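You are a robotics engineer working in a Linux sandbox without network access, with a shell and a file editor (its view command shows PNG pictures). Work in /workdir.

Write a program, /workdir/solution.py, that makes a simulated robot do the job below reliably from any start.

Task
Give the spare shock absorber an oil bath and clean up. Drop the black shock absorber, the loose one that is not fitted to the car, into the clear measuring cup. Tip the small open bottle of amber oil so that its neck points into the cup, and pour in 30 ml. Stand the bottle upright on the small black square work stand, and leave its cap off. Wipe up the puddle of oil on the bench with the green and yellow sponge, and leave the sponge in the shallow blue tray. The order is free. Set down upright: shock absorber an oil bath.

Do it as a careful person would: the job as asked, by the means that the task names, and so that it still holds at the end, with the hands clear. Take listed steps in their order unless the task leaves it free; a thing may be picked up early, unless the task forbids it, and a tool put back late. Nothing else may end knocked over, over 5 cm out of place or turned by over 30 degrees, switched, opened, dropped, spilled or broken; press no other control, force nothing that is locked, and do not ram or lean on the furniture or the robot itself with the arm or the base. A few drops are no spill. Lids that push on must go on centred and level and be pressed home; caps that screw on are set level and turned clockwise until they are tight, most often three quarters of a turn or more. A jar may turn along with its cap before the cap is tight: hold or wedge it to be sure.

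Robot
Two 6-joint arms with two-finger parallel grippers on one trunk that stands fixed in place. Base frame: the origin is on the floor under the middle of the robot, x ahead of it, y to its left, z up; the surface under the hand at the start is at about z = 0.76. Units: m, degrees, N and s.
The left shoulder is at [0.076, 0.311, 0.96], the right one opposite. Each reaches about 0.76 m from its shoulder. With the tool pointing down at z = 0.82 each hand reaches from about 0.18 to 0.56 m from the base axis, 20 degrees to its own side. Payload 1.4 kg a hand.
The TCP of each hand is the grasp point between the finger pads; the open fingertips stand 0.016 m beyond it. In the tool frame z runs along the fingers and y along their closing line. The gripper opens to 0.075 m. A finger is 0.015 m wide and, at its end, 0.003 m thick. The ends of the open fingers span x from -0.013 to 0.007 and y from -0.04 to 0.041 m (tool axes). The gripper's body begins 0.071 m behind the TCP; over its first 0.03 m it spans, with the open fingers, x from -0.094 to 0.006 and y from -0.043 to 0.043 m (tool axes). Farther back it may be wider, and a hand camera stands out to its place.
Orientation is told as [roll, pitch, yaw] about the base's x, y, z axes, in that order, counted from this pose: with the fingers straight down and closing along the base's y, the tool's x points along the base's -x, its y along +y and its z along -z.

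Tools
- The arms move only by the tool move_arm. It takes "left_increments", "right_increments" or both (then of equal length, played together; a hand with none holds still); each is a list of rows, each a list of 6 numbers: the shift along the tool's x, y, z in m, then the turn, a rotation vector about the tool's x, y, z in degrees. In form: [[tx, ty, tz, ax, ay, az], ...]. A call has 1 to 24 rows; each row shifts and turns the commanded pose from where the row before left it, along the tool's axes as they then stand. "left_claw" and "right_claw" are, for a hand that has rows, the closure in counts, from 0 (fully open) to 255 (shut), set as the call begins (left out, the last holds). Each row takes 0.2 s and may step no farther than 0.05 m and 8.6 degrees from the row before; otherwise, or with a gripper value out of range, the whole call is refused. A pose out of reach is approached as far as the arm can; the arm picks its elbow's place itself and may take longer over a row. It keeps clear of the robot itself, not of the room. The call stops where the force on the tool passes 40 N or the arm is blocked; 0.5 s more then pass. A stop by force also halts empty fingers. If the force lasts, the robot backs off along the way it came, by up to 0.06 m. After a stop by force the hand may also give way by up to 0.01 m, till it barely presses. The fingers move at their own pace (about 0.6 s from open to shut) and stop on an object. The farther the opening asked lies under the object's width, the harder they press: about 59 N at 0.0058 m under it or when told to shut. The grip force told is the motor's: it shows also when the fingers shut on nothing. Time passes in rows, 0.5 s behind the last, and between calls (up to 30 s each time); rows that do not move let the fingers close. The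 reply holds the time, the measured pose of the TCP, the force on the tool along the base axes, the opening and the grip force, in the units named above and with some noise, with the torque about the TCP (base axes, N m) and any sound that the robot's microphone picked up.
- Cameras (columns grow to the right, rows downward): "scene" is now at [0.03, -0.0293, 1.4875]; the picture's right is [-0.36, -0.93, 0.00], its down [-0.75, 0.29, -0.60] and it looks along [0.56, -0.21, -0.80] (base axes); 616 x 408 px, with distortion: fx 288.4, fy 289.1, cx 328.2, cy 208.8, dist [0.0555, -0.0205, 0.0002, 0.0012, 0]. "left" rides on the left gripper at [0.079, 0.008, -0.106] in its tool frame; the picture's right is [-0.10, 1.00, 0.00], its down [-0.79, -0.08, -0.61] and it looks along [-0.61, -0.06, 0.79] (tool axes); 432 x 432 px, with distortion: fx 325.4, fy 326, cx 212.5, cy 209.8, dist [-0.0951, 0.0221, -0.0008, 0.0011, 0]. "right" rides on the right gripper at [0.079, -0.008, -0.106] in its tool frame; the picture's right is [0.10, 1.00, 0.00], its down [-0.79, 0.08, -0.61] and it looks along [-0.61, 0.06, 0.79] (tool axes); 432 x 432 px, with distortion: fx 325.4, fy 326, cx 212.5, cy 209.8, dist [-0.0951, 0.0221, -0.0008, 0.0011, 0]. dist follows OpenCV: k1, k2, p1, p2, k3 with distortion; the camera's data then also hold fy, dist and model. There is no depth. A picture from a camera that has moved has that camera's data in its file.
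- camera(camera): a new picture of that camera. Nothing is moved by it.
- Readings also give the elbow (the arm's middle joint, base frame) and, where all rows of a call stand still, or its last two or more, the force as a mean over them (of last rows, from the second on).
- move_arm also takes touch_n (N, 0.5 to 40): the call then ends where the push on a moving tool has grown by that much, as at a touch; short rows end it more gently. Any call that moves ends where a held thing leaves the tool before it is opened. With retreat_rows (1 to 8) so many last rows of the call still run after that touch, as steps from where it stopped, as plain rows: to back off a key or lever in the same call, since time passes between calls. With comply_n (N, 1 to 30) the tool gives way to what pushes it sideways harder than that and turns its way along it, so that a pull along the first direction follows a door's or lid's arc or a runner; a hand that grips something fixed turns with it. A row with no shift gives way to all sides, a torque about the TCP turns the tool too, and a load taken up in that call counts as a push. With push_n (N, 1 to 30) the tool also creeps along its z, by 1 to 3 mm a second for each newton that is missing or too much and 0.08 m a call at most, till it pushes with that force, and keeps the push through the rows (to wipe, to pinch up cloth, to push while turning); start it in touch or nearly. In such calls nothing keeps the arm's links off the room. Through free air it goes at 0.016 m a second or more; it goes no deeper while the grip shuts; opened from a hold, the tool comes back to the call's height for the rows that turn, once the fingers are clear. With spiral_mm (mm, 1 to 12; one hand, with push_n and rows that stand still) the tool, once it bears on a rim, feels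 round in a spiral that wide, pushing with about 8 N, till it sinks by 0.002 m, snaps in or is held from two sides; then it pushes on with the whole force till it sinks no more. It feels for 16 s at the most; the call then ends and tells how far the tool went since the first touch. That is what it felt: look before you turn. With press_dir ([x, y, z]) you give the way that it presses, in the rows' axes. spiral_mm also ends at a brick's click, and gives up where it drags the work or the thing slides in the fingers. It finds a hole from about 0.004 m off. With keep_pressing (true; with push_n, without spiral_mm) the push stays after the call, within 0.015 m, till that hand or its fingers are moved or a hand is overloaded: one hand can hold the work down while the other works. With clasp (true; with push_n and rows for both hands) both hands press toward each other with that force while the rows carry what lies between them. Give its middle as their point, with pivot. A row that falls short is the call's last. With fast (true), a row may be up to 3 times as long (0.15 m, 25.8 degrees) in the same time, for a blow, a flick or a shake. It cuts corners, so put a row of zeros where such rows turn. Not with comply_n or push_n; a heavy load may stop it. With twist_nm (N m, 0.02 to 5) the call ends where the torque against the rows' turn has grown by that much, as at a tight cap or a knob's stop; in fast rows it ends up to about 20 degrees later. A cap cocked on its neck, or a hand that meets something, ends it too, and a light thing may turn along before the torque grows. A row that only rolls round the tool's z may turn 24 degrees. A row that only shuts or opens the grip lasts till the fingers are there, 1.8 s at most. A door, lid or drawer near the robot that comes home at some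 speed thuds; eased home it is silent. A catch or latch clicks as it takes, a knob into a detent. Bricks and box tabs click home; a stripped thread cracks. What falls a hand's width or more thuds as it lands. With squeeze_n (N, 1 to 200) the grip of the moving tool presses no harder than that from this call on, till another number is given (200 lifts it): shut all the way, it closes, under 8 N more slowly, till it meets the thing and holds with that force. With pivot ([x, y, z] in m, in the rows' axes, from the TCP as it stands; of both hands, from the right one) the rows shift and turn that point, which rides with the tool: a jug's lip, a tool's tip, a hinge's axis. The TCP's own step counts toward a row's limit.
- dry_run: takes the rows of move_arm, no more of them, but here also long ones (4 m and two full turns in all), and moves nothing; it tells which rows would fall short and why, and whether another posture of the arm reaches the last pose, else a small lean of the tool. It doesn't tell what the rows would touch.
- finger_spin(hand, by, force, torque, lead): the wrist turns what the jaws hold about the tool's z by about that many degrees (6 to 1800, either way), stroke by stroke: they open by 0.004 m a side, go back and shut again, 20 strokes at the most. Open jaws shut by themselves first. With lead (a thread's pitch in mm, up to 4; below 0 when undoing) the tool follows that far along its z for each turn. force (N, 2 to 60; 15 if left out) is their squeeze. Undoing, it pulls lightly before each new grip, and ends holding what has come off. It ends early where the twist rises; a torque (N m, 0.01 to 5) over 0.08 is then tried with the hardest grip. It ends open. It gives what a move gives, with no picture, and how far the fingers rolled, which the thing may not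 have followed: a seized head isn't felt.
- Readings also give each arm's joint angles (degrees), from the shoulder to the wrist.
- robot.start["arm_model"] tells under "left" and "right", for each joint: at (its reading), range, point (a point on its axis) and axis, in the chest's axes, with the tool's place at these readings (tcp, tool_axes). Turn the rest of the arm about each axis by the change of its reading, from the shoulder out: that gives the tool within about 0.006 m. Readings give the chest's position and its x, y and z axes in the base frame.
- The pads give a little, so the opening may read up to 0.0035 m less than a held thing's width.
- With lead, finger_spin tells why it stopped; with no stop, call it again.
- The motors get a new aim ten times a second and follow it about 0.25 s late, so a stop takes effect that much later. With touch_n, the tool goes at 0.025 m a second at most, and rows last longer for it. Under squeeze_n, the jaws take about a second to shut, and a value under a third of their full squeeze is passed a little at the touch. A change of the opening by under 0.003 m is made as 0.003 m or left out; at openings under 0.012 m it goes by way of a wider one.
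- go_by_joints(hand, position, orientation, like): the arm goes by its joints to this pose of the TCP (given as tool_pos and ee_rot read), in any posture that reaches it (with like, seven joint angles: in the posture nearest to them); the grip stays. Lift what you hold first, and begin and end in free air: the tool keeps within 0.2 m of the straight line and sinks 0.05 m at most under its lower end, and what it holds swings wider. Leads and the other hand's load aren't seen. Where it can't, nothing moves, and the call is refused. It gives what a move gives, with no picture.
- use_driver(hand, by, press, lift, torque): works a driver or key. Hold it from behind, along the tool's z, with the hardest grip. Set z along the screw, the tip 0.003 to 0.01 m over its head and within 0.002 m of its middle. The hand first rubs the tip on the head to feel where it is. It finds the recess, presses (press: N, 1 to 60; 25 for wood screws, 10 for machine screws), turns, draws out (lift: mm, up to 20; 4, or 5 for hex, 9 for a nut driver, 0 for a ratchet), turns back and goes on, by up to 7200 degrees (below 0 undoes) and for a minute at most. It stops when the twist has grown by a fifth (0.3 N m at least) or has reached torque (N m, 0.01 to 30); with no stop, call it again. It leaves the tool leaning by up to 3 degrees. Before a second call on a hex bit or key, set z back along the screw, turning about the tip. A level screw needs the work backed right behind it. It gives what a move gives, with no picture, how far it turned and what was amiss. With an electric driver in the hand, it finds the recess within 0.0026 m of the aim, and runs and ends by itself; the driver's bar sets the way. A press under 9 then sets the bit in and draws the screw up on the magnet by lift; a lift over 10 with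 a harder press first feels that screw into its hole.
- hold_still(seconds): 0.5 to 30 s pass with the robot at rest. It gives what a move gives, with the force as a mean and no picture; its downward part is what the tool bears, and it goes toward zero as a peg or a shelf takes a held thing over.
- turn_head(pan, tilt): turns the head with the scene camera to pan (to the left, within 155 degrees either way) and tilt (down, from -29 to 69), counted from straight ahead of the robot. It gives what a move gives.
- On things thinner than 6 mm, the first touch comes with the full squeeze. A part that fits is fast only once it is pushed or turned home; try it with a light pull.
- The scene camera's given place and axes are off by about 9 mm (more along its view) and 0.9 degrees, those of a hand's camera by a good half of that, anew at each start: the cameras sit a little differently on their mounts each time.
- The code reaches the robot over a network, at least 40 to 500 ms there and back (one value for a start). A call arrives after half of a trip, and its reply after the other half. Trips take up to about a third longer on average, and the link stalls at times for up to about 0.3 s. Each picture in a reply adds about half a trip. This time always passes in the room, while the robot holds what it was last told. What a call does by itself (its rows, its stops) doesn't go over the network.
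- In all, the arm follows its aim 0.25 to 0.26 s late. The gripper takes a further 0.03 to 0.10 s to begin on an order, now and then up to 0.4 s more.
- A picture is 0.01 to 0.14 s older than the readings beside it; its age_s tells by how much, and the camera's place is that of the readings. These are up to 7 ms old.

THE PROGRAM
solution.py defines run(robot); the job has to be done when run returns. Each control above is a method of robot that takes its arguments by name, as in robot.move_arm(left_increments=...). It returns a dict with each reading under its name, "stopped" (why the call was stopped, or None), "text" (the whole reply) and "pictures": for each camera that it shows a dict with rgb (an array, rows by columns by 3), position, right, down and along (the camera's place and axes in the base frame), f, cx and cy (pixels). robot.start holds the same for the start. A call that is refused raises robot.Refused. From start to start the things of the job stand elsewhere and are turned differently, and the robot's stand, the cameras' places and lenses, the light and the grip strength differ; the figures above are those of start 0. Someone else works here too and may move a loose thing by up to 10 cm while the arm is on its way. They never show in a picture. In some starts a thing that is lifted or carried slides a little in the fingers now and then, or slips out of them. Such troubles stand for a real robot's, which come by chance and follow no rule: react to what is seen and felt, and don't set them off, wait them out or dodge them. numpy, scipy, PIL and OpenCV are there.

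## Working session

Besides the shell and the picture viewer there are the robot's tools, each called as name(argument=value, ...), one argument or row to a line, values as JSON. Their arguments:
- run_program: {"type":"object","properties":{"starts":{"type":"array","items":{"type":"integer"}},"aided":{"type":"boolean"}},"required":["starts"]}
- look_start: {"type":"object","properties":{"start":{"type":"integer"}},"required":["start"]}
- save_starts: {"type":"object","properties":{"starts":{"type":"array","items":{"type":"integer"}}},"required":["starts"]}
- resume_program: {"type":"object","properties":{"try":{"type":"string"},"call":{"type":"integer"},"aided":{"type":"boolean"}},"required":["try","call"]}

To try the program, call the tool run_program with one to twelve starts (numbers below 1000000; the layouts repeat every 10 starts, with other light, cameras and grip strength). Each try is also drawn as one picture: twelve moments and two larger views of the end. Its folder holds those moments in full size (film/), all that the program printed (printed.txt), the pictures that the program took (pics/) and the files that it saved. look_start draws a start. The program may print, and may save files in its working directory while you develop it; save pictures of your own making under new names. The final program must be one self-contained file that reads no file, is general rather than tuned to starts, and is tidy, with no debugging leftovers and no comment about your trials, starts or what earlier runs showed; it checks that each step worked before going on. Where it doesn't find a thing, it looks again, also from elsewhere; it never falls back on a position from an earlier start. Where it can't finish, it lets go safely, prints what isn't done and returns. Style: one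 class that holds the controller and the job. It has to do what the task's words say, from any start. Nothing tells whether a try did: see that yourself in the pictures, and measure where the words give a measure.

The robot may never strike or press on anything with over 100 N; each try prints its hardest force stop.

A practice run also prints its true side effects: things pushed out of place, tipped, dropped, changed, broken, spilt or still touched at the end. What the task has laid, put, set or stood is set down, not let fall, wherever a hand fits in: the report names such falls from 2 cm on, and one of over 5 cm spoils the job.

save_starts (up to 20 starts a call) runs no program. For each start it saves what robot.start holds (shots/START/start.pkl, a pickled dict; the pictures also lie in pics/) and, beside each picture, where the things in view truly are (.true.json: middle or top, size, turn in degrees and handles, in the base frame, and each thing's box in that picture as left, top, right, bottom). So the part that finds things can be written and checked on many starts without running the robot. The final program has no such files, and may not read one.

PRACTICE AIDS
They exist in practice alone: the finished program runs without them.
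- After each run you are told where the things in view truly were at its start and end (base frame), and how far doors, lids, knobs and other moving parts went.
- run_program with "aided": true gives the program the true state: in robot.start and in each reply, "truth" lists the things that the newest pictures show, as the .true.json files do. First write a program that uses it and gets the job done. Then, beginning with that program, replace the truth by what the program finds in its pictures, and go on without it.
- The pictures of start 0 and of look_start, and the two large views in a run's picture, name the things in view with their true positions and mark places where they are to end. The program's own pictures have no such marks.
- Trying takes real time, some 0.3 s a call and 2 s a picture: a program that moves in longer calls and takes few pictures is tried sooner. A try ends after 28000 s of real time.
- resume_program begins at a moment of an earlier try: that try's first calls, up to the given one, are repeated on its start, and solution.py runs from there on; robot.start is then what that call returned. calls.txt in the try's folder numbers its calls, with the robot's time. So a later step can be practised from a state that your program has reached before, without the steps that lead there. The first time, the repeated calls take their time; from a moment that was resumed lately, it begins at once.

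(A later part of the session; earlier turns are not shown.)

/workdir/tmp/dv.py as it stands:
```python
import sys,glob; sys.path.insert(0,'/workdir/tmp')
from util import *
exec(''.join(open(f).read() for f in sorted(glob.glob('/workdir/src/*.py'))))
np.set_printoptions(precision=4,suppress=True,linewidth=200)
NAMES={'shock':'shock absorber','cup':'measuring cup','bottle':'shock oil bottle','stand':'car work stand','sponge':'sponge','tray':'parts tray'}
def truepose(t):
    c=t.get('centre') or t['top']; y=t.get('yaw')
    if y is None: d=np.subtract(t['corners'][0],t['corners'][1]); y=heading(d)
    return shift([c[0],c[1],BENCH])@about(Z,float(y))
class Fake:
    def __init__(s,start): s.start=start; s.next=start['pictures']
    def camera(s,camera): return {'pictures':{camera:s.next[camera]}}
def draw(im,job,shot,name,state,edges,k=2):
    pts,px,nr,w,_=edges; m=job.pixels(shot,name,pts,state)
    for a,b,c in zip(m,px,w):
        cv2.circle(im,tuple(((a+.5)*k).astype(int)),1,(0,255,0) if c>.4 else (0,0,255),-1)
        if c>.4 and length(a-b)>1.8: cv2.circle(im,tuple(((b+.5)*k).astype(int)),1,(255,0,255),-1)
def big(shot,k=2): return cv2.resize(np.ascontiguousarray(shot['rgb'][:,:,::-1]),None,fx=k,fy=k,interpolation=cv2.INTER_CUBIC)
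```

```bash
cd /workdir; cat src/30_motion.py src/40_plan.py
```

```text
    # ---------------------------------------------------------------- motion

    def load(self, side):
        return next((name for name, holder in self.holder.items() if holder == side), None)

    def holds(self, side, name):
        return GRIPS[name][0] < self.opening(side) < GRIPS[name][1] and self.reading[side + "_grip_force"] > 2.5

    def send(self, side, poses, **options):
        """Play poses in the robot's own reckoning, one row each unless they lie too far apart."""
        poses = list(poses)
        while poses:
            part = [self.command[side]]
            while poses and len(part) <= 24:
                step = np.linalg.inv(part[-1]) @ poses[0]
                count = 1 + int(max(length(place(step)) / .049, length(rotvec(step)) / 8.5))
                part.append(poses.pop(0) if count == 1 else self.line(part[-1], poses[0], count)[0])
            steps = np.linalg.inv(part[:-1]) @ part[1:]
            rows = np.c_[place(steps), rotvec(steps)].tolist()
            self.reading = self.robot.move_arm(**{side + "_increments": rows}, **options)
            stopped, name = self.reading["stopped"], self.load(side)
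            short = "out of reach" in self.reading["text"]
            self.command[side] = self.read_pose(side) if stopped or short else part[-1]
            self.note("sent", side, np.array(part[1:]))
            if name and not self.holds(side, name):
                self.set_free(name)
                raise RuntimeError(f"the {name} slipped from the fingers")
            if stopped and "left the tool" in stopped:
                poses = part[1 + int(re.search(r"row (\d+)", stopped)[1]):] + poses
            elif stopped or short:
                raise RuntimeError(f"the {side} arm was stopped: {stopped or 'out of reach'}")

    def grip(self, side, opening, squeeze=200):
        claw = int(np.clip(255 * (1 - opening / OPEN), 0, 255))
        self.send(side, self.command[side][None], squeeze_n=squeeze, **{side + "_claw": claw})

    def drive(self, side, postures, rest=1):
        """Play true joint angles, one row each, leading each joint by what its friction holds back."""
        q = self.joints(side)
        sag = SAG + (self.load(side) == "bottle") * BOTTLE_SAG
        lead = np.clip(self.inverse(side, self.command[side]) - q, sag - 3 * FRICTION, sag + 3 * FRICTION)
        rows = []
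        for aim in postures - self.offsets(side):
            step, q = aim - q, aim
            lead = np.where(step > 0, np.maximum(lead, np.minimum(lead + 5 * step, sag + FRICTION)),
                            np.minimum(lead, np.maximum(lead + 5 * step, sag - FRICTION)))
            rows.append(np.clip(q + lead, JOINT_LOW - ELBOW_RESERVE, JOINT_HIGH))
        self.lead[side] = lead
        self.send(side, self.forward(side, np.array(rows + rows[-1:] * rest)))

    def rebase(self, side):
        """An arm at rest in free air shows what it is told; a stop or a brush may have changed that."""
        told = self.forward(side, self.joints(side) + self.lead[side])
        gap = np.linalg.inv(told) @ self.command[side]
        if length(place(gap)) > 0.009 or length(rotvec(gap)) > 1.8:
            self.note("rebased", place(gap), rotvec(gap))
            self.command[side] = told

    @staticmethod
    def line(start, goal, count=12):
        share = np.arange(1, count + 1)[:, None] / count
        return (shift(share * (place(goal) - place(start))) @ start
                @ turn(share * rotvec(np.linalg.inv(start) @ goal)))

    def follow(self, side, path, pace=1.0):
        """Move through a dense run of poses, starting and ending gently."""
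        path = np.r_[[self.tool(side)], path]
        postures = np.clip(self.inverse(side, path), JOINT_LOW - ELBOW_RESERVE, JOINT_HIGH)
        steps = np.linalg.inv(path[:-1]) @ path[1:]
        rows = np.max([length(place(steps)) / .036, length(rotvec(steps)) / 6.3,
                       np.abs(np.diff(postures, axis=0)).max(1) / 9], axis=0) / pace
        run = np.r_[0, np.cumsum(rows + 1e-6)]
        clock = np.linspace(0, 1, int(run[-1]) + 3)[1:]
        at = run[-1] * (clock - 0.25 * np.sin(2 * np.pi * clock) / (2 * np.pi))
        self.drive(side, np.stack([np.interp(at, run, joint) for joint in postures.T], -1))

    def move(self, side, goal, pace=0.5):
        self.follow(side, self.line(self.tool(side), goal), pace)

    def settle(self, side, goal, within=0.002):
        for _ in range(3):
            if length(place(self.tool(side)) - place(goal)) < within:
                break
            self.drive(side, self.inverse(side, goal)[None])

    def travel(self, side, goal):
        """Go to a pose in free air, over whatever stands on the way."""
        start, name = self.tool(side), self.load(side)
        if name == "bottle":
            path = np.r_[[start], self.line(start, goal, 30)]
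        else:
            path = self.forward(side, np.linspace(self.inverse(side, start), self.inverse(side, goal), 31))
        balls = self.balls(self.opening(side), name)
        lowest = (apply(path, balls[:, :3])[..., 2] - balls[:, 3]).min(1) - BENCH
        need = 0.02 - np.minimum(self.room(path, balls, beside=0.02), lowest - 0.02)
        apart = length(place(path)[:, None, :2] - place(path)[None, :, :2])
        raised = self.eased(side, along(Z, np.maximum((need - apart).max(1), 0)) @ path)
        self.follow(side, np.r_[self.line(start, raised[0], 3), raised[1:], self.line(raised[-1], goal, 3)],
                    0.7 if name == "bottle" else 1.0)
        self.rebase(side)
        if length(place(self.tool(side)) - place(goal)) > 0.03:
            raise RuntimeError(f"the {side} arm was held back")

    def eased(self, side, poses):
        """The poses, with the fingers tipped outward as far as it takes to bring them within reach."""
        outward = about(Z, heading(place(poses) - self.shoulder[side]))[..., :3, 1]
        tips = np.multiply.outer(np.arange(0, -31, -1.5), outward)
        options = shift(place(poses)) @ turn(tips) @ shift(-place(poses)) @ poses
        reached = self.inverse(side, options)[..., 2] > JOINT_LOW[2] + 10
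        return np.take_along_axis(options, reached.argmax(0)[None, ..., None, None], 0)[0]

    def park(self, side):
        goal = shift([0.25, 0.5 if side == "left" else -0.5, 1.03]) @ hand(0, 10)
        if self.load(side) == "bottle":
            goal = shift([0.48, 0.48, 0.83]) @ about(Z, 15.0) @ self.grasp_of("bottle")
        if length(place(self.tool(side)) - place(goal)) > 0.04:
            self.travel(side, goal)

    def rise(self, side, height):
        self.move(side, self.eased(side, along(Z, height) @ self.tool(side)))

    # ---------------------------------------------------------------- planning

    def balls(self, opening, name=None):
        """The gripper and what it holds, as balls (x, y, z, radius) in the tool frame."""
        finger = FINGER_BALLS + (0, opening / 2, 0, 0)
        balls = np.r_[finger, finger * (1, -1, 1, 1), BODY_BALLS]
        if name:
            points = apply(np.linalg.inv(self.grasp_of(name)), CLOUDS[name][::1 if name == "bottle" else 4])
            balls = np.r_[balls, np.c_[points, np.zeros(len(points))]]
        return balls

    def bulk(self, side, q):
        """A whole arm at these joint angles, as the centres and radii of balls."""
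        joints = self.skeleton(side, q)
        limbs = [joints[..., :-1, :] + share * np.diff(joints, axis=-2) for share in (0.25, 0.5, 0.75, 1)]
        balls = self.balls(self.opening(side), self.load(side))
        balls = balls[(balls[:, 3] > 0.01) | (np.arange(len(balls)) % len(FINGER_BALLS) == 0)]
        return (np.concatenate(limbs + [apply(self.forward(side, q), balls[:, :3])], -2),
                np.r_[np.full(12, LIMB_RADIUS), balls[:, 3]])

    @staticmethod
    def spacing(first, second):
        """The least gap between each of some sets of balls and each of some others."""
        (mine, my_radii), (theirs, their_radii) = first, second
        gaps = cdist(mine.reshape(-1, 3), theirs.reshape(-1, 3)).reshape(len(mine), -1, len(my_radii), theirs[..., 0].size)
        gaps = (gaps - my_radii[:, None]).min((1, 2)).reshape(len(mine), len(theirs), -1, len(their_radii))
        return (gaps - their_radii).min((2, 3))

    def room(self, poses, balls, skip=(), beside=0.008, hollow=None):
        """How far the balls could sink at each pose before they came near a thing on the bench."""
        centres = apply(poses, balls[:, :3])
        room = centres[..., 2] - balls[:, 3] - TRUNK_TOP + 3 * np.maximum(centres[..., 0] - balls[:, 3] - TRUNK_FRONT, 0)
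        for name, (long, wide, rounding, height) in FOOTPRINTS.items():
            if name in self.anchor and name not in skip and name not in self.holder:
                local = apply(np.linalg.inv(self.pose(name)), centres)
                aside = length(np.maximum(np.abs(local[..., :2]) - (long, wide), 0)) - rounding
                aside = (np.abs(aside) if name == hollow else aside) - balls[:, 3] - beside
                room = np.minimum(room, local[..., 2] - balls[:, 3] - height + 3 * np.maximum(aside, 0))
        return room.min(-1)

    def strain(self, side, poses, balls=None, skip=()):
        """The cost of poses for being near the joints' limits or near other things."""
        slack = self.slack(side, poses)
        cost = 10 * ramp(slack, 15, 0) ** 2 + NEVER * (slack < 0)
        if balls is not None:
            room = self.room(poses, balls, skip)
            cost = cost + 15 * ramp(room, 0.035, 0) ** 2 + NEVER * (room < 0)
        return cost

    @staticmethod
    def cheapest(cost, purpose):
        if not np.min(cost) < NEVER:
            raise RuntimeError(f"there is no free way to {purpose}")
        return np.unravel_index(np.argmin(cost), np.shape(cost))

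    def spot(self, name):
        return place(self.pose(name))

    def viewpoint(self, side, target, distance, swing=0.0):
        """A pose that points the fingers at a target from a distance, as steeply as reach allows."""
        yaw, lean = grid(np.arange(-20, 21, 10), np.arange(5, 60, 5))
        poses = (shift(target) @ hand(heading(target - self.shoulder[side]) + swing + yaw, lean)
                 @ along(Z, -distance))
        cost = self.strain(side, poses, self.balls(OPEN, self.load(side))) + 0.1 * lean + 0.1 * np.abs(yaw)
        return poses[self.cheapest(cost, "look at the bench")]

    def vantage(self, side, name, goal):
        """A pose near a goal from which the hand's camera sees a thing past what the hand holds."""
        shot, load = self.shots[side], self.load(side)
        self.hide(shot, None, [load])
        x, y, z, back = grid(*[np.arange(-.08, .09, .04)] * 2, [.05, .08], [0, 20] if load == "bottle" else [0, 20, 40])
        poses = shift(np.c_[x, y, z]) @ goal @ about(Y, back)
        pixels = self.lens(shot, apply(np.linalg.inv(poses @ self.mount[side]) @ self.pose(name), CLOUDS[name]))
        cost = (self.strain(side, poses, self.balls(self.opening(side), load)) + 50 * length(np.c_[x, y, z])
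                + 40 * self.sample(shot["hidden"].astype(np.float32), pixels, 1).mean(-1) + 0.1 * back)
        return poses[self.cheapest(cost, f"look at the {name}")]

    def plan_bottle(self):
        """Tool poses in the bottle's frame: two to look from, then the grasp."""
        bottle = self.pose("bottle")
        yaw, lean, rise = grid(np.arange(-100, 61, 5), [60, 63], [0.03, 0.055])
        grasps = along(Z, 0.055 + 0.001 * (lean - 60)) @ hand(0, lean)
        backs = [shift(share * (np.outer(rise, Z) - 0.065 * X)) for share in (1, 0.45, 0)]
        ways = about(Z, yaw)[:, None] @ np.stack([back @ grasps for back in backs], 1)
        ways = np.linalg.inv(bottle) @ shift(place(bottle)) @ ways
        cost = (self.strain("left", bottle @ ways, self.balls(OPEN), ["bottle"]).max(1)
                + self.stand_options(grasps[:, None])[1].min(1) + (lean - 60) + 60 * rise
                + 0.03 * np.abs(yaw - heading(place(bottle) - self.shoulder["left"])))
        return ways[self.cheapest(cost, "take the bottle")]

    def stand_options(self, grasp):
        """Tool poses that stand the held bottle on the work stand, and their costs."""
        stand = self.spot("stand")
        yaw, short = grid(np.arange(-50, 51, 10), [0, 0.007, 0.014])
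        facing = about(Z, heading(stand - self.shoulder["left"]))
        poses = shift(stand + Z * STAND_TOP) @ facing @ along(X, -short) @ about(Z, yaw) @ grasp
        cost = sum(self.strain("left", pose, self.balls(OPEN), ["stand", "bottle"])
                   for pose in (poses, along(Z, 0.03) @ poses, poses @ along(Z, -0.06)))
        return poses, cost + 0.03 * np.abs(yaw) + 300 * short

    def pouring(self, azimuth, spin, tilts):
        """Tool poses that tip the held bottle toward an azimuth, its mouth low over the cup."""
        poses = (shift(self.spot("cup") + Z * CUP_HEIGHT) @ about(Z, azimuth) @ along(X, -0.008)
                 @ about(Y, tilts) @ about(Z, -spin) @ along(Z, -MOUTH) @ self.grasp_of("bottle"))
        balls = self.balls(self.opening("left"), "bottle")
        lowest = (apply(poses, balls[:, :3])[..., 2] - balls[:, 3]).min(-1) - BENCH
        lift = np.maximum(0.010 + 0.008 * ramp(tilts, 95, 75) - self.room(poses, balls),
                          0.03 + 0.05 * ramp(tilts, 60, READY) - lowest)
        return along(Z, lift) @ poses, lift

    def plan_pour(self):
        """Which way to tip the bottle, and from where the right hand's camera watches the cup."""
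        cup = self.spot("cup")
        azimuth, spin = grid(np.arange(-180, 180, 15), np.arange(-60, 61, 15))
        poses, lift = self.pouring(azimuth[:, None], spin[:, None], np.array([READY, 55, 70, 85, 100, DEEPEST]))
        pour_cost = self.strain("left", poses).max(1) + 400 * lift[:, 2:].mean(1)
        pours = np.argsort(pour_cost)[:20]
        pourer, radii = self.bulk("left", self.inverse("left", poses[pours]))

        bearing, distance, slope = grid(np.arange(10, 141, 10), np.arange(.26, .47, .04), [16, 22, 28])
        sights = shift(cup + Z * 0.02) @ about(Z, bearing) @ about(Y, slope)
        watches = (shift(place(sights @ along(X, -distance))) @ hand(bearing, 68 - slope)
                   @ shift(-place(self.mount["right"])))
        rays = np.stack(grid(np.arange(-.16, .07, .02), [-.02, 0, .02], [0], [.004]), -1)
        behind = apply(shift(cup) @ about(Z, bearing), np.stack(grid(np.arange(.03, .17, .02), [-.035, 0, .035], [0]), -1))
        overview = self.shots["scene"]
        tinted = self.sample(self.material(overview, "bath"), self.pixels(overview, None, behind), 0).mean(-1)
        watch_cost = (self.strain("right", watches, self.balls(OPEN)) + 30 * distance + 0.25 * slope + 25 * tinted
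                      + 8 * ramp(self.room(sights, rays[rays[:, 0] > 0], ["cup", "shock"]), 0, -.02)
                      + 30 * ramp(self.room(sights, rays[rays[:, 0] < 0], ["cup"]), .02, 0))
        views = np.argsort(watch_cost)[:90]

        ways = np.linspace(self.joints("right"), self.inverse("right", watches[views]), 12, axis=1)
        apart = np.minimum(self.spacing((pourer[:, :1], radii), self.bulk("right", ways[:, 6:])),
                           self.spacing((pourer, radii), self.bulk("right", ways[:, -1:])))
        sight = self.spacing((pourer[:, 2:], radii), (apply(sights[views], rays[1::3, :3]), np.zeros(1)))
        cost = (pour_cost[pours, None] + watch_cost[views] + 30 * ramp(sight, .03, .01)
                + 25 * ramp(apart, .11, .05) + NEVER * (apart < .05))
        i, j = self.cheapest(cost, "pour")
        self.note("pour plan", azimuth[pours[i]], spin[pours[i]], lift[pours[i]], bearing[views[j]], distance[views[j]], slope[views[j]], apart[i, j], sight[i, j], cost[i, j])
        return azimuth[pours[i]], spin[pours[i]], watches[views[j]]

    def from_above(self, name, grasps, cost):
        """The cheapest of these grasps, after two poses to look from on the way along the fingers."""
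        side, pose = ARM[name], self.pose(name)
        ways = self.eased(side, pose @ grasps[:, None] @ along(Z, [-0.11, -0.05, 0]))
        ways[:, 2] = pose @ grasps
        cost = cost + self.strain(side, ways, self.balls(GRIPS[name][2]), [name, self.support.get(name)]).max(1)
        return np.linalg.inv(pose) @ ways[self.cheapest(cost, f"take the {name}")]

    def plan_shock(self):
        """The shock is taken near its far end, so that tipping the hand forward hangs it upright."""
        lean, side = grid(np.arange(-25, 36, 5), np.arange(-20, 21, 10))
        lowest = 0.006 * np.abs(np.sin(np.radians(lean))) + 0.012 * np.abs(np.sin(np.radians(side)))
        grasps = shift(np.outer(0.002 + lowest, Z) + 0.016 * X) @ hand(0, lean, side) @ along(Z, -0.016)
        cost = self.bath_options(grasps[:, None])[1].min(1) + 0.4 * np.abs(side) + 0.1 * np.abs(lean)
        return self.from_above("shock", np.r_[grasps, about(Z, 180.0) @ grasps], np.r_[cost, cost])

    def bath_options(self, grasp):
        """Tool poses that hang the held shock low in the cup, and their costs."""
        azimuth, tilt = grid(np.arange(-120, 121, 15), [5, 12, 20, 28, 36])
        poses = (shift(self.spot("cup")) @ about(Z, azimuth) @ along(X, -0.02 * np.sin(np.radians(tilt)))
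                 @ about(Y, tilt - 90) @ shift([0.0305, 0, -0.008]) @ grasp)
        balls = self.balls(GRIPS["shock"][2] - 0.012)
        lift = np.maximum(0.006 - self.room(poses, balls, ["shock"], 0.004, hollow="cup"), 0.008)
        poses = along(Z, lift) @ poses
        lowest = (apply(poses, balls[:, :3])[..., 2] - balls[:, 3]).min(-1) - BENCH
        cost = self.strain("left", poses) + self.strain("left", along(Z, 0.06) @ poses)
        return poses, cost + 500 * lift + 0.15 * np.abs(tilt - 12) + 20 * ramp(lowest, 0.04, 0.015) + NEVER * (lowest < 0.012)

    def plan_sponge(self):
        lean, side = grid(np.arange(-10, 41, 10), np.arange(-15, 16, 5))
        grasps = along(Z, 0.016) @ hand(0, lean, side) @ along(Z, -0.014)
        target = self.spot("sponge") if self.puddle is None else self.puddle.mean(0)
        wipes = shift(target) @ about(Z, np.arange(-90, 136, 15)) @ along(Y, [[-0.04], [0.04]])
        cost = (self.tray_options(grasps[:, None, None])[1].min(1) + 0.5 * np.abs(side) + 0.15 * np.abs(lean - 15)
                + np.sort(self.strain("right", wipes @ grasps[:, None, None]).max(1))[:, 2])
        return self.from_above("sponge", np.r_[grasps, about(Z, 180.0) @ grasps], np.r_[cost, cost])

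    def tray_options(self, grasp):
        """Runs of tool poses that put the held sponge into the tray, and their costs.

        It hovers with one corner low, dips that corner in, slides it up to the walls and lies down.
        """
        flip, sign, roll, pitch = (a[:, None] for a in grid([0, 180], [-1, 1], [0, 5, 10, 15], [0, 5, 10]))
        poses = (self.pose("tray") @ about(Z, flip) @ along(Z, TRAY_FLOOR + np.array([.022, .004, 0, 0]))
                 @ along(X, np.array([.008, .008, -.003, -.003]) - .045)
                 @ along(Y, sign * (np.array([.005, .005, -.002, 0]) - .030))
                 @ about(Y, -np.maximum(pitch, [13, 13, 13, 0])) @ about(X, sign * np.maximum(roll, [14, 14, 4, 0]))
                 @ along(X, .045) @ along(Y, sign * .030) @ grasp)
        cost = self.strain("right", poses[..., ::3, :, :], self.balls(OPEN), ["tray", "sponge"]).max(-1)
        return poses, cost + (0.7 * roll + pitch).ravel()

    def plan_presses(self):
        """Tool poses with the fingertips on the tray's floor under each end of the sponge, the high end first."""
        tray = self.pose("tray")
        high = np.sign(tray[:3, 0] @ self.pose("sponge")[:3, 0])
        yaw, lean, side = grid(np.arange(-180, 180, 15), np.arange(-30, 46, 5), np.arange(-20, 21, 5))
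        poses = (tray @ along(X, high * np.array([.027, -.022])) @ along(Z, TRAY_FLOOR)
                 @ hand(yaw, lean, side)[:, None] @ along(Z, -0.016))
        cost = self.strain("right", along(Z, [[[.022]], [[.07]]]) @ poses, self.balls(PRESS_OPENING), ["tray", "sponge"])
        return poses[self.cheapest(cost.max((0, 2)) + 0.1 * np.abs(lean) + 0.6 * np.abs(side)
                                   + 20 * np.sin(np.radians(yaw)) ** 2, "press the sponge in")]

    def plan_stroke(self, puddle):
        """Tool poses along a stroke of the held sponge that begins beside the puddle and crosses it."""
        yaw, way, before, beyond = grid(np.arange(-180, 180, 15), [-1, 1], np.arange(.025, .07, .01), np.arange(0, .05, .01))
        local = apply(about(Z, -yaw), puddle)
        middle, extent = (local.max(1) + local.min(1)) / 2, np.ptp(local, axis=1)
        across = way[:, None] * np.linspace(-before, beyond, 6, axis=1)
        poses = (about(Z, yaw) @ shift(middle))[:, None] @ along(Y, across) @ self.grasp_of("sponge")
        missed = np.maximum(extent[:, 0] - 0.07, 0) + np.maximum(extent[:, 1] / 2 - 0.01 - beyond, 0)
        cost = (self.strain("right", poses, self.balls(self.opening("right"), "sponge")).max(1)
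                + 500 * missed - 250 * before - 60 * beyond + 0.01 * np.abs(self.inverse("right", poses[:, 3])[:, 5]))
        best = self.cheapest(cost, "wipe")
        self.note("stroke", yaw[best], way[best], before[best], beyond[best], self.room(poses[best], self.balls(self.opening("right"), "sponge")).min(), self.slack("right", poses[best]).min())
        return poses[best]
```

```bash
cd /workdir; cat src/45_dose.py src/50_job.py; cat dev/hooks.py build.sh
```

```text
    # ---------------------------------------------------------------- dosing

    def oil_in_cup(self, shot):
        """Millilitres in the cup, from the height of the amber column."""
        def column(depth):
            profile = [(CUP_FLOOR, CUP_BORE), (CUP_FLOOR + depth, CUP_BORE + CUP_FLARE * depth)]
            return self.outline(shot, "cup", parts=[("bath", rings(profile), (-1, 1))])[0]

        self.hide(shot, "cup", [])
        depths = np.arange(0.0005, 0.045, 0.002)
        fits = [self.slide(shot, column(depth), 5) for depth in depths]
        best = int(np.argmax([score for _, score in fits]))
        if fits[best][1] < 0.35:
            return 0.0
        offset, depth = fits[best][0], depths[best]
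        for reach in (3, 2, 2):
            _, points, pixels, normals = column(depth)[0]
            _, edges, _, weights, _ = self.edges(shot, [("bath", points, pixels + offset, normals)], reach)
            raised = points + 0.001 * Z * (points[:, 2:] - CUP_FLOOR) / depth
            slope = np.c_[normals, ((self.pixels(shot, "cup", raised) - pixels) * normals).sum(1)]
            misses = ((edges - pixels - offset) * normals).sum(1)
            trust = np.sqrt(weights / (1 + (2 * misses / reach) ** 2))
            change = np.linalg.lstsq(slope * trust[:, None], misses * trust, rcond=1e-3)[0]
            offset, depth = offset + change[:2], max(depth + 0.001 * change[2], 0.0002)
        self.note("level", depth, offset, fits[best][1], np.average(misses, weights=trust + 1e-9))
        top = CUP_BORE + CUP_FLARE * depth
        return 1e6 * np.pi * depth * (CUP_BORE ** 2 + CUP_BORE * top + top ** 2) / 3

    def tilt(self):
        return np.degrees(np.arccos(self.pose("bottle")[2, 2]))

    def tip(self, aim, *tilts):
        """Take the bottle's mouth over the cup through these tilts at a brisk, even pace."""
        rows = [self.tilt()]
        for tilt in tilts:
            rows.extend(np.linspace(rows[-1], tilt, 2 + int(abs(tilt - rows[-1]) / 7))[1:])
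        self.drive("left", self.inverse("left", self.pouring(*aim, np.array(rows[1:]))[0]), rest=0)

    def gauge(self):
        """Measure the oil in the cup anew and tell how much has been added."""
        shot = self.shoot("right")
        found = self.see(shot, "cup", stray=0.005, least=0.3)
        before, measured = self.poured, self.oil_in_cup(shot)
        if measured < before - 3 or not (found or measured):
            raise RuntimeError("the cup cannot be read")
        self.poured = measured
        return measured - before

    def dose(self, aim):
        """Pour in short tips. Each ends by itself and is sized by what the one before gave."""
        brink, gained = FIRST, 0.0
        self.gauge()
        for _ in range(30):
            missing = DOSE - self.poured
            if missing < 0.7:
                return
            past = np.clip(0.7 * missing / TIP_YIELD, 0.9, 8 if gained > 0.5 else 5)
            dwell = int(np.clip(2 * (brink - DEEPEST + 4), 0, 12))
            peak = min(brink + past, DEEPEST)
            self.look("left")
            self.tip(aim, peak, *[peak] * (1 + dwell), min(brink, DEEPEST) - 10)
            gained = self.gauge()
            self.note("pulse", brink, peak, dwell, gained, self.poured)
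            brink = peak - gained / TIP_YIELD + gained / DRAIN_YIELD + (dwell > 0 and gained < 0.5) * (brink - peak + 2)
        raise RuntimeError("no more oil comes")

    # ---------------------------------------------------------------- looking

    def look(self, camera, needed=None):
        """Take a picture with a hand's camera and fit all that it shows.

        A needed thing has to be there, unless the head camera has twice found it in place since.
        """
        shot = self.shoot(camera)
        self.see(shot, self.load(camera) or camera, stray=0.01 if self.load(camera) else 0)
        for name in self.anchor:
            if name != needed and name not in self.holder and name not in self.support.values():
                self.see(shot, name, stray=0.005, least=0.65)
        if needed:
            expected = self.spot(needed)
            if not self.see(shot, needed):
                self.misses[needed] += 1
                if self.misses[needed] < 3:
                    raise RuntimeError(f"the {needed} is not where it was expected")
            if length(self.spot(needed) - expected) > 0.02:
                raise RuntimeError(f"the {needed} has been moved")
        return shot

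    def find_puddle(self, shot):
        """Note the largest patch of oil that lies on bare bench; later on, what is left of it."""
        self.hide(shot, None, self.anchor)
        xs, ys = np.arange(.30, .78, .003), np.arange(-.35, .40, .003)
        spots = np.stack(grid(xs, ys, [BENCH]), -1).reshape(len(xs), len(ys), 3)
        oil, bare = (self.sample(self.masked(shot, name), self.pixels(shot, None, spots)) for name in ("oil", "bench"))
        near = self.puddle is None or length(spots - self.puddle.mean(0)) < 0.08
        labels, count = ndimage.label(ndimage.binary_opening((oil > 0.5) & near, np.ones((3, 3))))
        for patch in sorted((labels == label + 1 for label in range(count)), key=np.sum, reverse=True):
            around = np.abs(ndimage.distance_transform_edt(~patch) - 5) < 2
            self.note("patch", patch.sum(), spots[patch].mean(0), (bare[around] < 0.5).mean())
            if (bare[around] < 0.5).mean() < 0.25:
                self.puddle = spots[patch]
                self.done.discard("wipe")
                return

    def survey(self):
        """Clear the head camera's view and find all that is still needed, from elsewhere if need be."""
        for side in ("right", "left"):
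            self.park(side)
        wanted = {name for step in STEPS if step not in self.done for name in STEPS[step][0]}
        missing = [name for name in SHAPES if name in wanted and name not in self.holder]
        for camera, aim, within in (("scene", (0, 55), .14), ("scene", (15, 48), .25), ("scene", (-15, 60), 1),
                                    ("left", (.52, .15), 1), ("right", (.52, -.10), 1)):
            if camera == "scene":
                self.reading = self.robot.turn_head(pan=aim[0], tilt=aim[1])
            elif self.load(camera):
                continue
            else:
                self.travel(camera, self.viewpoint(camera, np.r_[aim, BENCH], 0.22))
            shot = self.shoot(camera)
            missing = [name for name in missing
                       if not (name in self.anchor and self.see(shot, name, stray=0.01, least=0.55))
                       and not self.search(shot, name, within)]
            wiping = self.support.get("sponge") != "tray"
            if wiping:
                self.find_puddle(shot)
            if camera in SIDES:
                self.park(camera)
            if not missing and not (wiping and self.puddle is None):
                return

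    def calibrate(self):
        """Look at the things from several sides with each hand, which shows up the arms' errors."""
        for side, names in (("left", ("cup", "stand", "bottle")), ("right", ("tray", "sponge"))):
            middle = np.mean([self.spot(name) for name in names], 0)
            for swing in (35, -35):
                self.travel(side, self.viewpoint(side, middle, 0.2, swing))
                self.look(side)
            if side == "left":
                self.look_into_cup()
                self.park(side)

    def look_into_cup(self):
        self.travel("left", self.viewpoint("left", self.spot("cup") + 0.03 * Z, 0.13))
        return self.look("left")

    # ---------------------------------------------------------------- handling

    def set_free(self, name):
        """Believe that a thing which has left the fingers rests on what lies below it."""
        pose, below, height = self.pose(name), None, BENCH
        for support, top in (("stand", STAND_TOP), ("tray", TRAY_FLOOR)):
            if support in self.anchor and (np.abs(place(np.linalg.inv(self.pose(support)) @ pose)[:2])
                                           < FOOTPRINTS[support][:2]).all():
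                below, height = support, BENCH + top
        self.assume(name, shift(np.r_[place(pose)[:2], height]) @ about(Z, heading(pose[:3, 0])), below, 0.2)

    def fetch(self, name):
        """Take a thing unless it is held already, looking at it anew on the way there."""
        side = ARM[name]
        if self.load(side) == name:
            return
        self.put_back(side)
        wide, asked, squeeze = GRIPS[name][2:]
        way = {"bottle": self.plan_bottle, "shock": self.plan_shock, "sponge": self.plan_sponge}[name]()
        self.travel(side, self.pose(name) @ way[0])
        for stage in way[1:]:
            self.look(side, name)
            if self.opening(side) > wide + 0.005:
                self.grip(side, wide)
            self.move(side, self.pose(name) @ stage, 0.3)
        self.settle(side, self.pose(name) @ way[-1])
        self.note("grasping", name)
        self.jostle(name, 0.15)
        self.grip(side, asked, squeeze)
        if not self.holds(side, name):
            raise RuntimeError(f"the fingers missed the {name}")
        tool, pose = self.tool(side), self.pose(name)
        askew = heading(tool[:3, 1]) - heading(pose[:3, 1])
        centre = place(np.linalg.inv(pose) @ tool) - place(way[-1]) * (1, 1, 0)
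        pose = pose @ about(Z, askew) @ along(Y, place(about(Z, -askew) @ shift(centre))[1])
        self.assume(name, pose, side, 0.15)
        self.origin[name] = pose
        self.move(side, self.eased(side, along(Z, 0.04) @ tool), 0.3)
        self.look(side)

    def release(self, side, opening=OPEN):
        self.note("releasing", self.load(side))
        self.set_free(self.load(side))
        self.grip(side, opening)

    def set_down(self, side, goal):
        """Lower what the hand holds until it stands at the tool's goal, let go and back off."""
        self.move(side, along(Z, 0.010) @ goal, 0.25)
        self.settle(side, along(Z, 0.010) @ goal)
        self.move(side, along(Z, -0.003) @ goal, 0.12)
        self.release(side)
        self.move(side, self.eased(side, goal @ along(Z, -0.06)), 0.4)

    def put_back(self, side):
        """Return what a hand holds, if anything, to the place it was taken from."""
        name = self.load(side)
        if name:
            goal = self.origin[name] @ self.grasp_of(name)
            self.travel(side, self.eased(side, along(Z, 0.03) @ goal))
            self.set_down(side, goal)

    def carry(self, name, target, options, height):
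        """Bring a thing above its target, looking at that on the way; returns the cheapest option."""
        side = ARM[name]
        self.fetch(name)
        poses, cost = options(self.grasp_of(name))
        goal = poses[self.cheapest(cost, f"reach the {target}")].reshape(-1, 4, 4)[0]
        self.travel(side, self.vantage(side, target, goal))
        self.look(side, target)
        poses, cost = options(self.grasp_of(name))
        choice = self.cheapest(cost, f"reach the {target}")
        hover = along(Z, height) @ poses[choice].reshape(-1, 4, 4)[0]
        self.travel(side, hover)
        self.settle(side, hover, 0.003)
        self.look(side)
        return options(self.grasp_of(name))[0][choice]

    # ---------------------------------------------------------------- the job

    def wipe(self):
        if self.puddle is None:
            raise RuntimeError("the puddle has not been found")
        self.fetch("sponge")
        stroke = self.plan_stroke(self.puddle)
        self.travel("right", along(Z, 0.02) @ stroke[0])
        pressed = along(Z, -0.004) @ stroke
        self.follow("right", np.r_[along(Z, [0.006]) @ stroke[0], pressed[1:]], 0.25)
        self.move("right", pressed[1], 0.3)
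        self.move("right", pressed[-1], 0.3)
        self.rise("right", 0.04)
        self.look("right")

    def look_at_tray(self):
        """Tell how the sponge lies in the tray: its offset and how far it is turned."""
        self.jostle("tray", 0.2)
        shot = self.shoot("right")
        self.see(shot, "tray", stray=0.005, least=0.35)
        if not self.see(shot, "sponge"):
            raise RuntimeError("the sponge is not to be seen at the tray")
        lying = np.linalg.inv(self.pose("tray")) @ self.pose("sponge")
        self.note("lying", place(lying), lying[1, 0])
        return np.abs(place(lying)), np.degrees(np.arcsin(abs(lying[1, 0])))

    def stow_sponge(self):
        for pose in self.carry("sponge", "tray", self.tray_options, 0.0)[1:]:
            self.move("right", pose, 0.2)
        self.release("right")
        self.rise("right", 0.025)
        self.move("right", self.eased("right", self.tool("right") @ along(Z, -0.08)), 0.4)
        offset, turned = self.look_at_tray()
        if self.support.get("sponge") != "tray" or offset[0] > 0.015 or offset[1] > 0.007 or turned > 8:
            raise RuntimeError("the sponge lies askew on the tray")

    def seat_sponge(self):
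        """The sponge is a tight fit, so that one end stays on the rim until it is pressed in."""
        if self.support.get("sponge") != "tray":
            raise RuntimeError("the sponge is not at the tray")
        view = self.viewpoint("right", self.spot("tray"), 0.13)
        self.travel("right", view)
        self.look_at_tray()
        self.grip("right", PRESS_OPENING)
        for pose in self.plan_presses():
            self.travel("right", along(Z, 0.065) @ pose)
            self.move("right", along(Z, 0.005) @ pose, 0.15)
            self.move("right", along(Z, 0.065) @ pose, 0.4)
        self.travel("right", view)
        self.grip("right", OPEN)
        self.assume("sponge", self.pose("tray") @ along(Z, TRAY_FLOOR), "tray")
        if self.look_at_tray()[0][2] > TRAY_FLOOR + 0.005:
            raise RuntimeError("the sponge still rests on the rim")

    def pour(self):
        self.fetch("bottle")
        azimuth, spin, watch = self.plan_pour()
        self.travel("left", self.pouring(azimuth, spin, np.array(READY))[0])
        self.travel("right", watch)
        self.look("right", "cup")
        try:
            self.follow("left", self.pouring(azimuth, spin, np.linspace(READY, FIRST - 5, 8))[0], 0.4)
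            self.dose((azimuth, spin))
        finally:
            if self.load("left"):
                self.follow("left", self.pouring(azimuth, spin, np.linspace(self.tilt(), READY, 12))[0], 0.5)
        self.park("right")

    def stand_bottle(self):
        self.set_down("left", self.carry("bottle", "stand", self.stand_options, 0.025))
        self.look("left", "bottle")
        if self.support.get("bottle") != "stand":
            raise RuntimeError("the bottle is beside the work stand")

    def bathe_shock(self):
        if self.support.get("shock") != "cup":
            goal = self.carry("shock", "cup", self.bath_options, 0.05)
            self.move("left", goal, 0.2)
            self.release("left", self.opening("left") + 0.012)
            self.assume("shock", self.pose("cup"), "cup", 0)
            self.move("left", goal @ along(Z, -0.02) @ along(X, -0.03), 0.3)
            self.grip("left", OPEN)
        shot = self.look_into_cup()
        inside = np.zeros(shot["gripper"].shape, np.uint8)
        self.fill(inside, self.pixels(shot, "cup", rings([(CUP_FLOOR, CUP_BORE), (0.04, CUP_BORE)])))
        share = self.material(shot, "black")[inside > 0].mean()
        self.note("bathed", share)
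        if share < 0.05:
            self.support.pop("shock")
            raise RuntimeError("the shock absorber is not to be seen in the cup")

    def regroup(self):
        """Open the empty hands, take the arms out of the way and look at the bench again."""
        for side in SIDES:
            if not self.load(side) and self.opening(side) < OPEN - 0.003:
                self.grip(side, OPEN)
            if not self.load(side) and place(self.tool(side))[2] < 0.92:
                self.rise(side, 0.06)
        self.survey()

    def attempt(self, action, *arguments):
        try:
            action(*arguments)
            return True
        except (RuntimeError, self.robot.Refused) as trouble:
            print(f"{action.__name__}: {trouble}")
            return False

    def run(self):
        self.attempt(self.regroup)
        if not self.attempt(self.calibrate):
            self.attempt(self.regroup)
        tries = dict.fromkeys(STEPS, TRIES)
        while step := next((step for step in STEPS if step not in self.done and tries[step]), None):
            tries[step] -= 1
            if self.attempt(getattr(self, step)):
                self.done.add(step)
            if step not in self.done or "bottle" not in self.holder:
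                self.attempt(self.regroup)
        for side in SIDES:
            self.attempt(self.put_back, side)
            self.attempt(self.park, side)
        for step, (_, amiss) in STEPS.items():
            if step not in self.done:
                print(f"Not done: {amiss}.")


import pickle, time, traceback
np.set_printoptions(precision=4,suppress=True,linewidth=200)
NAMES={'shock':'shock absorber','cup':'measuring cup','bottle':'shock oil bottle','stand':'car work stand','sponge':'sponge','tray':'parts tray'}
def P(*a):
    with open('out.txt','a') as f: print(*a,file=f)
class Spy:
    def __init__(s,robot): s.r=robot; s.start=robot.start; s.Refused=robot.Refused; s.truth={}; s.take(robot.start); s.pics=[]
    def take(s,r):
        for t in r.get('truth',[]) or []: s.truth[t['name']]=dict(t,t=r.get('t'))
        return r
    def camera(s,camera):
        r=s.take(s.r.camera(camera=camera)); s.pics.append(dict(r['pictures'][camera],camera=camera)); return r
    def __getattr__(s,n): return lambda **k: s.take(getattr(s.r,n)(**k))
class Dev(OilBath):
    def __init__(s,robot):
        s.log=[]; s.info={}; super().__init__(Spy(robot))
    def slim(s): return {a:b for a,b in s.reading.items() if a not in('pictures','text','arm_model','truth')}
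    def snap(s): return pickle.loads(pickle.dumps(dict(state=s.state,cov=s.cov.astype(np.float64),anchor=s.anchor,holder=s.holder,reading=s.slim(),posture=s.posture,white=s.white,truth=s.robot.truth,done=s.done,support=s.support,misses=s.misses,puddle=s.puddle,poured=s.poured)))
    def err(s,name):
        t=s.robot.truth.get(NAMES.get(name))
        if not t or name not in s.anchor: return ''
        c={'shock':.008,'cup':.03,'bottle':.054,'stand':.05,'sponge':.016,'tray':.01}[name]; T=s.pose(name)
        c=.025 if name=='stand' and t.get('centre') else c; e=(place(T@along(Z,c))-(t.get('centre') or t['top']))*1000; o='e(%.0f %.0f %.0f)'%tuple(e)
        if name in('tray','shock') and name not in s.holder: o+=' y%.0f'%((heading(T[:3,0])-t['yaw']+90)%180-90)
        if name=='bottle' and name in s.holder: o+=' t%.0f/%s'%(s.tilt(),t.get('tilt'))
        return o
    def shoot(s,camera):
        sn=s.snap(); sh=super().shoot(camera); sh['i']=len(s.robot.pics)-1; s.log.append(('shoot',sh['i'],sn)); P(f"#{sh['i']} {camera} t={s.reading['t']}"); return sh
    def see(s,shot,name,stray=0.025,least=0.4):
        s.info={}; ok=super().see(shot,name,stray,least); s.log.append(('see',shot['i'],name,stray,least,ok))
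        if s.info or least<.5: P('    ',name,'ok' if ok else 'NO',' '.join(f'{k}{v:.2f}' for k,v in s.info.items()),s.err(name))
        return ok
    def assume(s,name,pose,holder=None,size=1.0):
        if size!=1.0: s.log.append(('assume',name,pose,holder,size,s.slim()))
        super().assume(name,pose,holder,size)
    def search(s,shot,name,within):
        keep=dict(s.anchor),dict(s.support),s.state.copy(),s.cov.copy(); ok=super().search(shot,name,within); t=s.robot.truth.get(NAMES[name])
        if t:
            c=t.get('centre') or t['top']
            if not ok or length(s.spot(name)[:2]-c[:2])>.045: P('  SEARCH WRONG',name,ok,c)
        return ok
    def note(s,k,*a):
        if k=='see': s.info.update(q=a[4],s=a[5])
        elif k=='unmoved': s.info['u']=a[0]
        elif k=='search': P('  search',a[0],a[1][0],next((g for g in a[1] if length(g[1]-a[1][0][1])>.03),None))
        elif k=='sent':
            s.log.append(('sent',a[0],a[1],s.slim(),s.load(a[0]),dict(s.robot.truth)))
            if s.reading['stopped']: P('  STOPPED',s.reading['stopped'][:90],s.opening(a[0]),s.reading[a[0]+'_grip_force'])
            for k,v in s.reading.items():
                if 'leant' in k or 'out of reach' in k or 'sound' in k or 'heard' in k: P('  REMARK',k,v)
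        elif k in('grasping','releasing'):
            t=s.robot.truth.get(NAMES[a[0]],{}); side=ARM[a[0]]; P(' ',k,a[0],s.err(a[0]),t.get('centre'),t.get('tilt'),'tool',place(s.tool(side)),'open',s.opening(side),s.reading[side+'_contact_force'])
        else: P(' ',k,*[np.round(x,4) if not isinstance(x,str) else x for x in a])
    def attempt(s,step,*a):
        def wrapped(*a):
            P('==',step.__name__,*a,s.reading['t'])
            try: step(*a)
            except Exception as e: P('  TROUBLE',repr(e)); raise
        wrapped.__name__=step.__name__
        return super().attempt(wrapped,*a)
def run(robot):
    job=JOB(robot)
    try: job.run()
    except Exception: P(traceback.format_exc()); print(traceback.format_exc()[-600:])
    P('end',job.reading['t'],job.offsets('left'),job.offsets('right'))
    pickle.dump(dict(start=robot.start,log=job.log,pics=job.robot.pics),open('log.pkl','wb'))
AID=True
JOB=Dev
#!/bin/bash
cd /workdir; cat src/*.py dev/hooks.py "$@" > solution.py; python -c "import ast;ast.parse(open('solution.py').read())"; wc -l solution.py
```

```bash
cd /workdir; cat tmp/ed.py tmp/rp.py tmp/fl.py tmp/pr.py tmp/hb.py; ls runs | tail -30
```

```text
def sub(f,a,b,n=1):
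    f='/workdir/'+('src/' if f[0].isdigit() else '')+f; s=open(f).read(); assert s.count(a)>=1,(f,a); open(f,'w').write(s.replace(a,b,n))
def cut(f,a,b,new):
    """replace from a (incl.) up to b (excl.); b=None: to the end"""
    f='/workdir/'+('src/' if f[0].isdigit() else '')+f; s=open(f).read(); i=s.index(a); j=len(s) if b is None else s.index(b,i+1); open(f,'w').write(s[:i]+new+s[j:])
"""replay: python tmp/rp.py RUN i,j,k [names] [k] [crop] -> tmp/a.png"""
from dv import *
import pickle,copy
class R(OilBath):
    im=None; k=2
    def note(s,k,*a):
        if k=='see':
            s.last=a
            if s.im is not None: draw(s.im,s,a[0],a[1],a[2],a[3],s.k)
_c={}
def load(run):
    if run not in _c: _c[run]=pickle.load(open(glob.glob(f'/workdir/runs/{run}*/log.pkl')[0],'rb'))
    return _c[run]
def restore(run,i,cls=R):
    L=load(run); f=Fake(L['start']); j=cls(f)
    sn=copy.deepcopy(next(e[2] for e in L['log'] if e[0]=='shoot' and e[1]==i))
    for k in('state','cov','anchor','holder','reading','posture','white','done','support','misses','puddle','poured'):
        if k in sn: setattr(j,k,sn[k])
    for n in j.anchor: j.misses.setdefault(n,0)
    p=L['pics'][i]; f.next={p['camera']:p}; j.truth=sn['truth']
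    return j,j.shoot(p['camera']),[e[2:] for e in L['log'] if e[0]=='see' and e[1]==i]
def tile(ims,cols):
    h=max(i.shape[0] for i in ims); w=max(i.shape[1] for i in ims)
    ims=[cv2.copyMakeBorder(i,0,h-i.shape[0],0,w-i.shape[1],cv2.BORDER_CONSTANT) for i in ims]
    while len(ims)%cols: ims.append(np.zeros_like(ims[0]))
    return np.vstack([np.hstack(ims[i:i+cols]) for i in range(0,len(ims),cols)])
if __name__=='__main__':
    ims=[]; names=sys.argv[2].split(',') if len(sys.argv)>2 and sys.argv[2]!='-' else None; K=float(sys.argv[3]) if len(sys.argv)>3 else 1.4
    for spec in sys.argv[1].split('+'):
      run,idx=spec.split(':')
      for i in map(int,idx.split(',')):
        j,sh,sees=restore(run,i); j.k=K; im=big(sh,K)
        for name,stray,least,ok in sees:
            j.im=im if not names or name in names else None; j.last=None
            if name in j.anchor or name in SIDES:
                r=j.see(sh,name,stray,least)
                if j.im is not None: print(run,i,name,r,None if j.last is None else np.round(j.last[4:],2))
        if len(sys.argv)>4:
            c=j.pixels(sh,names[0],np.array([[0,0,FOOTPRINTS[names[0]][3]/2]]))[0]; w=int(sys.argv[4]); im=cv2.getRectSubPix(im,(int(w*K),int(w*K)),tuple(c*K))
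        cv2.putText(im,f'{run} {i}',(5,15),0,.5,(255,255,0),1); ims.append(im)
    cv2.imwrite('/workdir/tmp/a.png',tile(ims,min(len(ims),max(1,int(1900/ims[0].shape[1])))))
from rp import *
np.set_printoptions(precision=0,suppress=True,linewidth=200)
g=SHAPES['sponge'][0]; K=float(sys.argv[2])
class R2(R):
    def parts(s,shot,name):
        return [('green',g[1]*K,g[2])] if s.support.get(name)=='tray' else super().parts(shot,name)
for f in sorted(glob.glob(f'/workdir/runs/{sys.argv[1]}*/log.pkl')):
    run=f.split('/')[-2]; L=load(run); n=0; t0=None
    for e in L['log']:
        if e[0]!='shoot': continue
        sn=e[2]
        if t0 is None and 'parts tray' in sn['truth']: t0=np.array(sn['truth']['parts tray']['centre'])
        if L['pics'][e[1]]['camera']=='right' and sn['support'].get('sponge')=='tray' and n<int(sys.argv[3]):
            n+=1
            j,sh,sees=restore(run,e[1],R2); tr,sp=j.truth['parts tray'],j.truth['sponge']
            j.last=None; a=j.see(sh,'tray',.005,.35); qa=j.last and j.last[4]; j.last=None
            b=j.see(sh,'sponge'); qb=j.last and j.last[4]
            rel=np.linalg.inv(j.pose('tray'))@j.pose('sponge')
            d=apply(about(Z,-tr['yaw']),np.array([sp['centre']])-tr['centre'])[0]*1000
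            print(run[-2:],e[1],'z%.0f'%(sp['centre'][2]*1000-760),d[:2],'mv',(np.array(tr['centre'])-t0)[:2]*1000,'| tray',int(a),qa and round(qa,2),'| sp',int(b),qb and round(qb,2),place(rel)*1000,rotvec(rel@about(Z,180. if rel[0,0]<0 else 0.)))
from rp import *
np.set_printoptions(precision=1,suppress=True,linewidth=220)
for f in sorted(glob.glob(f'/workdir/runs/{sys.argv[1]}*/log.pkl')):
    run=f.split('/')[-2]; L=load(run); n=0; j=OilBath(Fake(L['start'])); prev=None
    for e in L['log']:
        if e[0]=='shoot': sn=e[2]
        if e[0]=='sent' and e[1]=='right' and e[4] is None and abs(e[3]['right_opening']-.034)<.003:
            j.reading=e[3]; j.state=sn['state']; j.anchor=sn['anchor']
            tip=place(j.tool('right')@along(Z,.016))
            if tip[2]<.81 and n<int(sys.argv[2]):
                n+=1; q=j.joints('right'); qc=j.inverse('right',e[2][-1]); J=(place(j.forward('right',q+1e-3*np.eye(6))@along(Z,.016))-place(j.forward('right',q)@along(Z,.016)))/np.radians(1e-3)
                sp,tr=e[5]['sponge'],e[5]['parts tray']; rel=place(np.linalg.inv(j.pose('tray'))@shift(tip))
                print(run[-2:],'tip',rel*1000,'cmd-read',(place(e[2][-1])-place(j.read_pose('right')))*1000,'dq',qc-q,'-Jz cm',-J[:,2]*100,'F',e[3]['right_contact_force'],'z',round(sp['centre'][2]*1000-760),'traymv',(np.array(tr['centre'])-prev[5]['parts tray']['centre'])[:2]*1000,'el %.0f'%q[2])
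        if e[0]=='sent': prev=e
from rp import *
np.set_printoptions(precision=1,suppress=True,linewidth=250)
class V(R):
    mode=(.1,50,1)
    def parts(s,shot,name):
        if name=='bottle' and name in s.holder and s.tilt()>s.mode[1]: return SHAPES[name][1:]
        return super().parts(shot,name)
data=[]
for f in sorted(glob.glob('/workdir/runs/01[68]*/log.pkl')):
    run=f.split('/')[-2]; L=load(run)
    idx=[e[1] for e in L['log'] if e[0]=='shoot' and L['pics'][e[1]]['camera']=='left' and 'bottle' in e[2]['holder']]
    data.append((run,[restore(run,i,V)[:2] for i in idx]))
    import rp; rp._c.clear()
for mode in eval(sys.argv[1]):
    V.mode=mode; E=[]; D=[]; print(mode)
    for run,shots in data:
        keep=None; errs=[]; ps=[]
        for j,sh in shots:
            st0,c0,a0=j.state.copy(),j.cov.copy(),dict(j.anchor); sl=j.slot['bottle']
            if keep and np.allclose(keep[0],j.anchor['bottle']):
                j.state[sl]=keep[1]; j.cov[sl]=0; j.cov[:,sl]=0; j.cov[sl,sl]=keep[2]
            j.jostle('bottle',mode[0]); s0,cc=j.state.copy(),j.cov.copy(); j.last=None
            ok=j.see(sh,'bottle',0.01)
            if ok:
                j.state,j.cov=s0,cc; j.state,j.cov,_=j.correct(sh,'bottle',j.last[3],j.last[2],cc,mode[2])
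            keep=(j.anchor['bottle'],j.state[sl].copy(),j.cov[sl,sl].copy())
            t=j.truth['shock oil bottle']; g=j.grasp_of('bottle')
            errs.append(j.tilt()-t['tilt'] if t['tilt']>10 else np.nan); ps.append('%.1f%s'%(np.degrees(np.arcsin(g[2,2])),'' if ok else '!')+('(%+.0f)'%(j.tilt()-t['tilt']) if abs(j.tilt()-t['tilt'])>2 else ''))
            j.state,j.cov,j.anchor=st0,c0,a0
        E+=errs
        if len(sys.argv)>2: print('  ',run[-2:],*ps)
    print('  err',np.nanpercentile(E,[0,2,10,50,90,98,100]))
014_start10
014_start20
015_start0
015_start1
016_start30
016_start31
016_start32
016_start33
016_start34
016_start35
016_start36
016_start37
016_start38
016_start39
017_start40
017_start43
017_start44
017_start47
017_start48
017_start49
018_start50
018_start51
018_start52
018_start53
018_start54
018_start55
018_start56
018_start57
018_start58
018_start59
```

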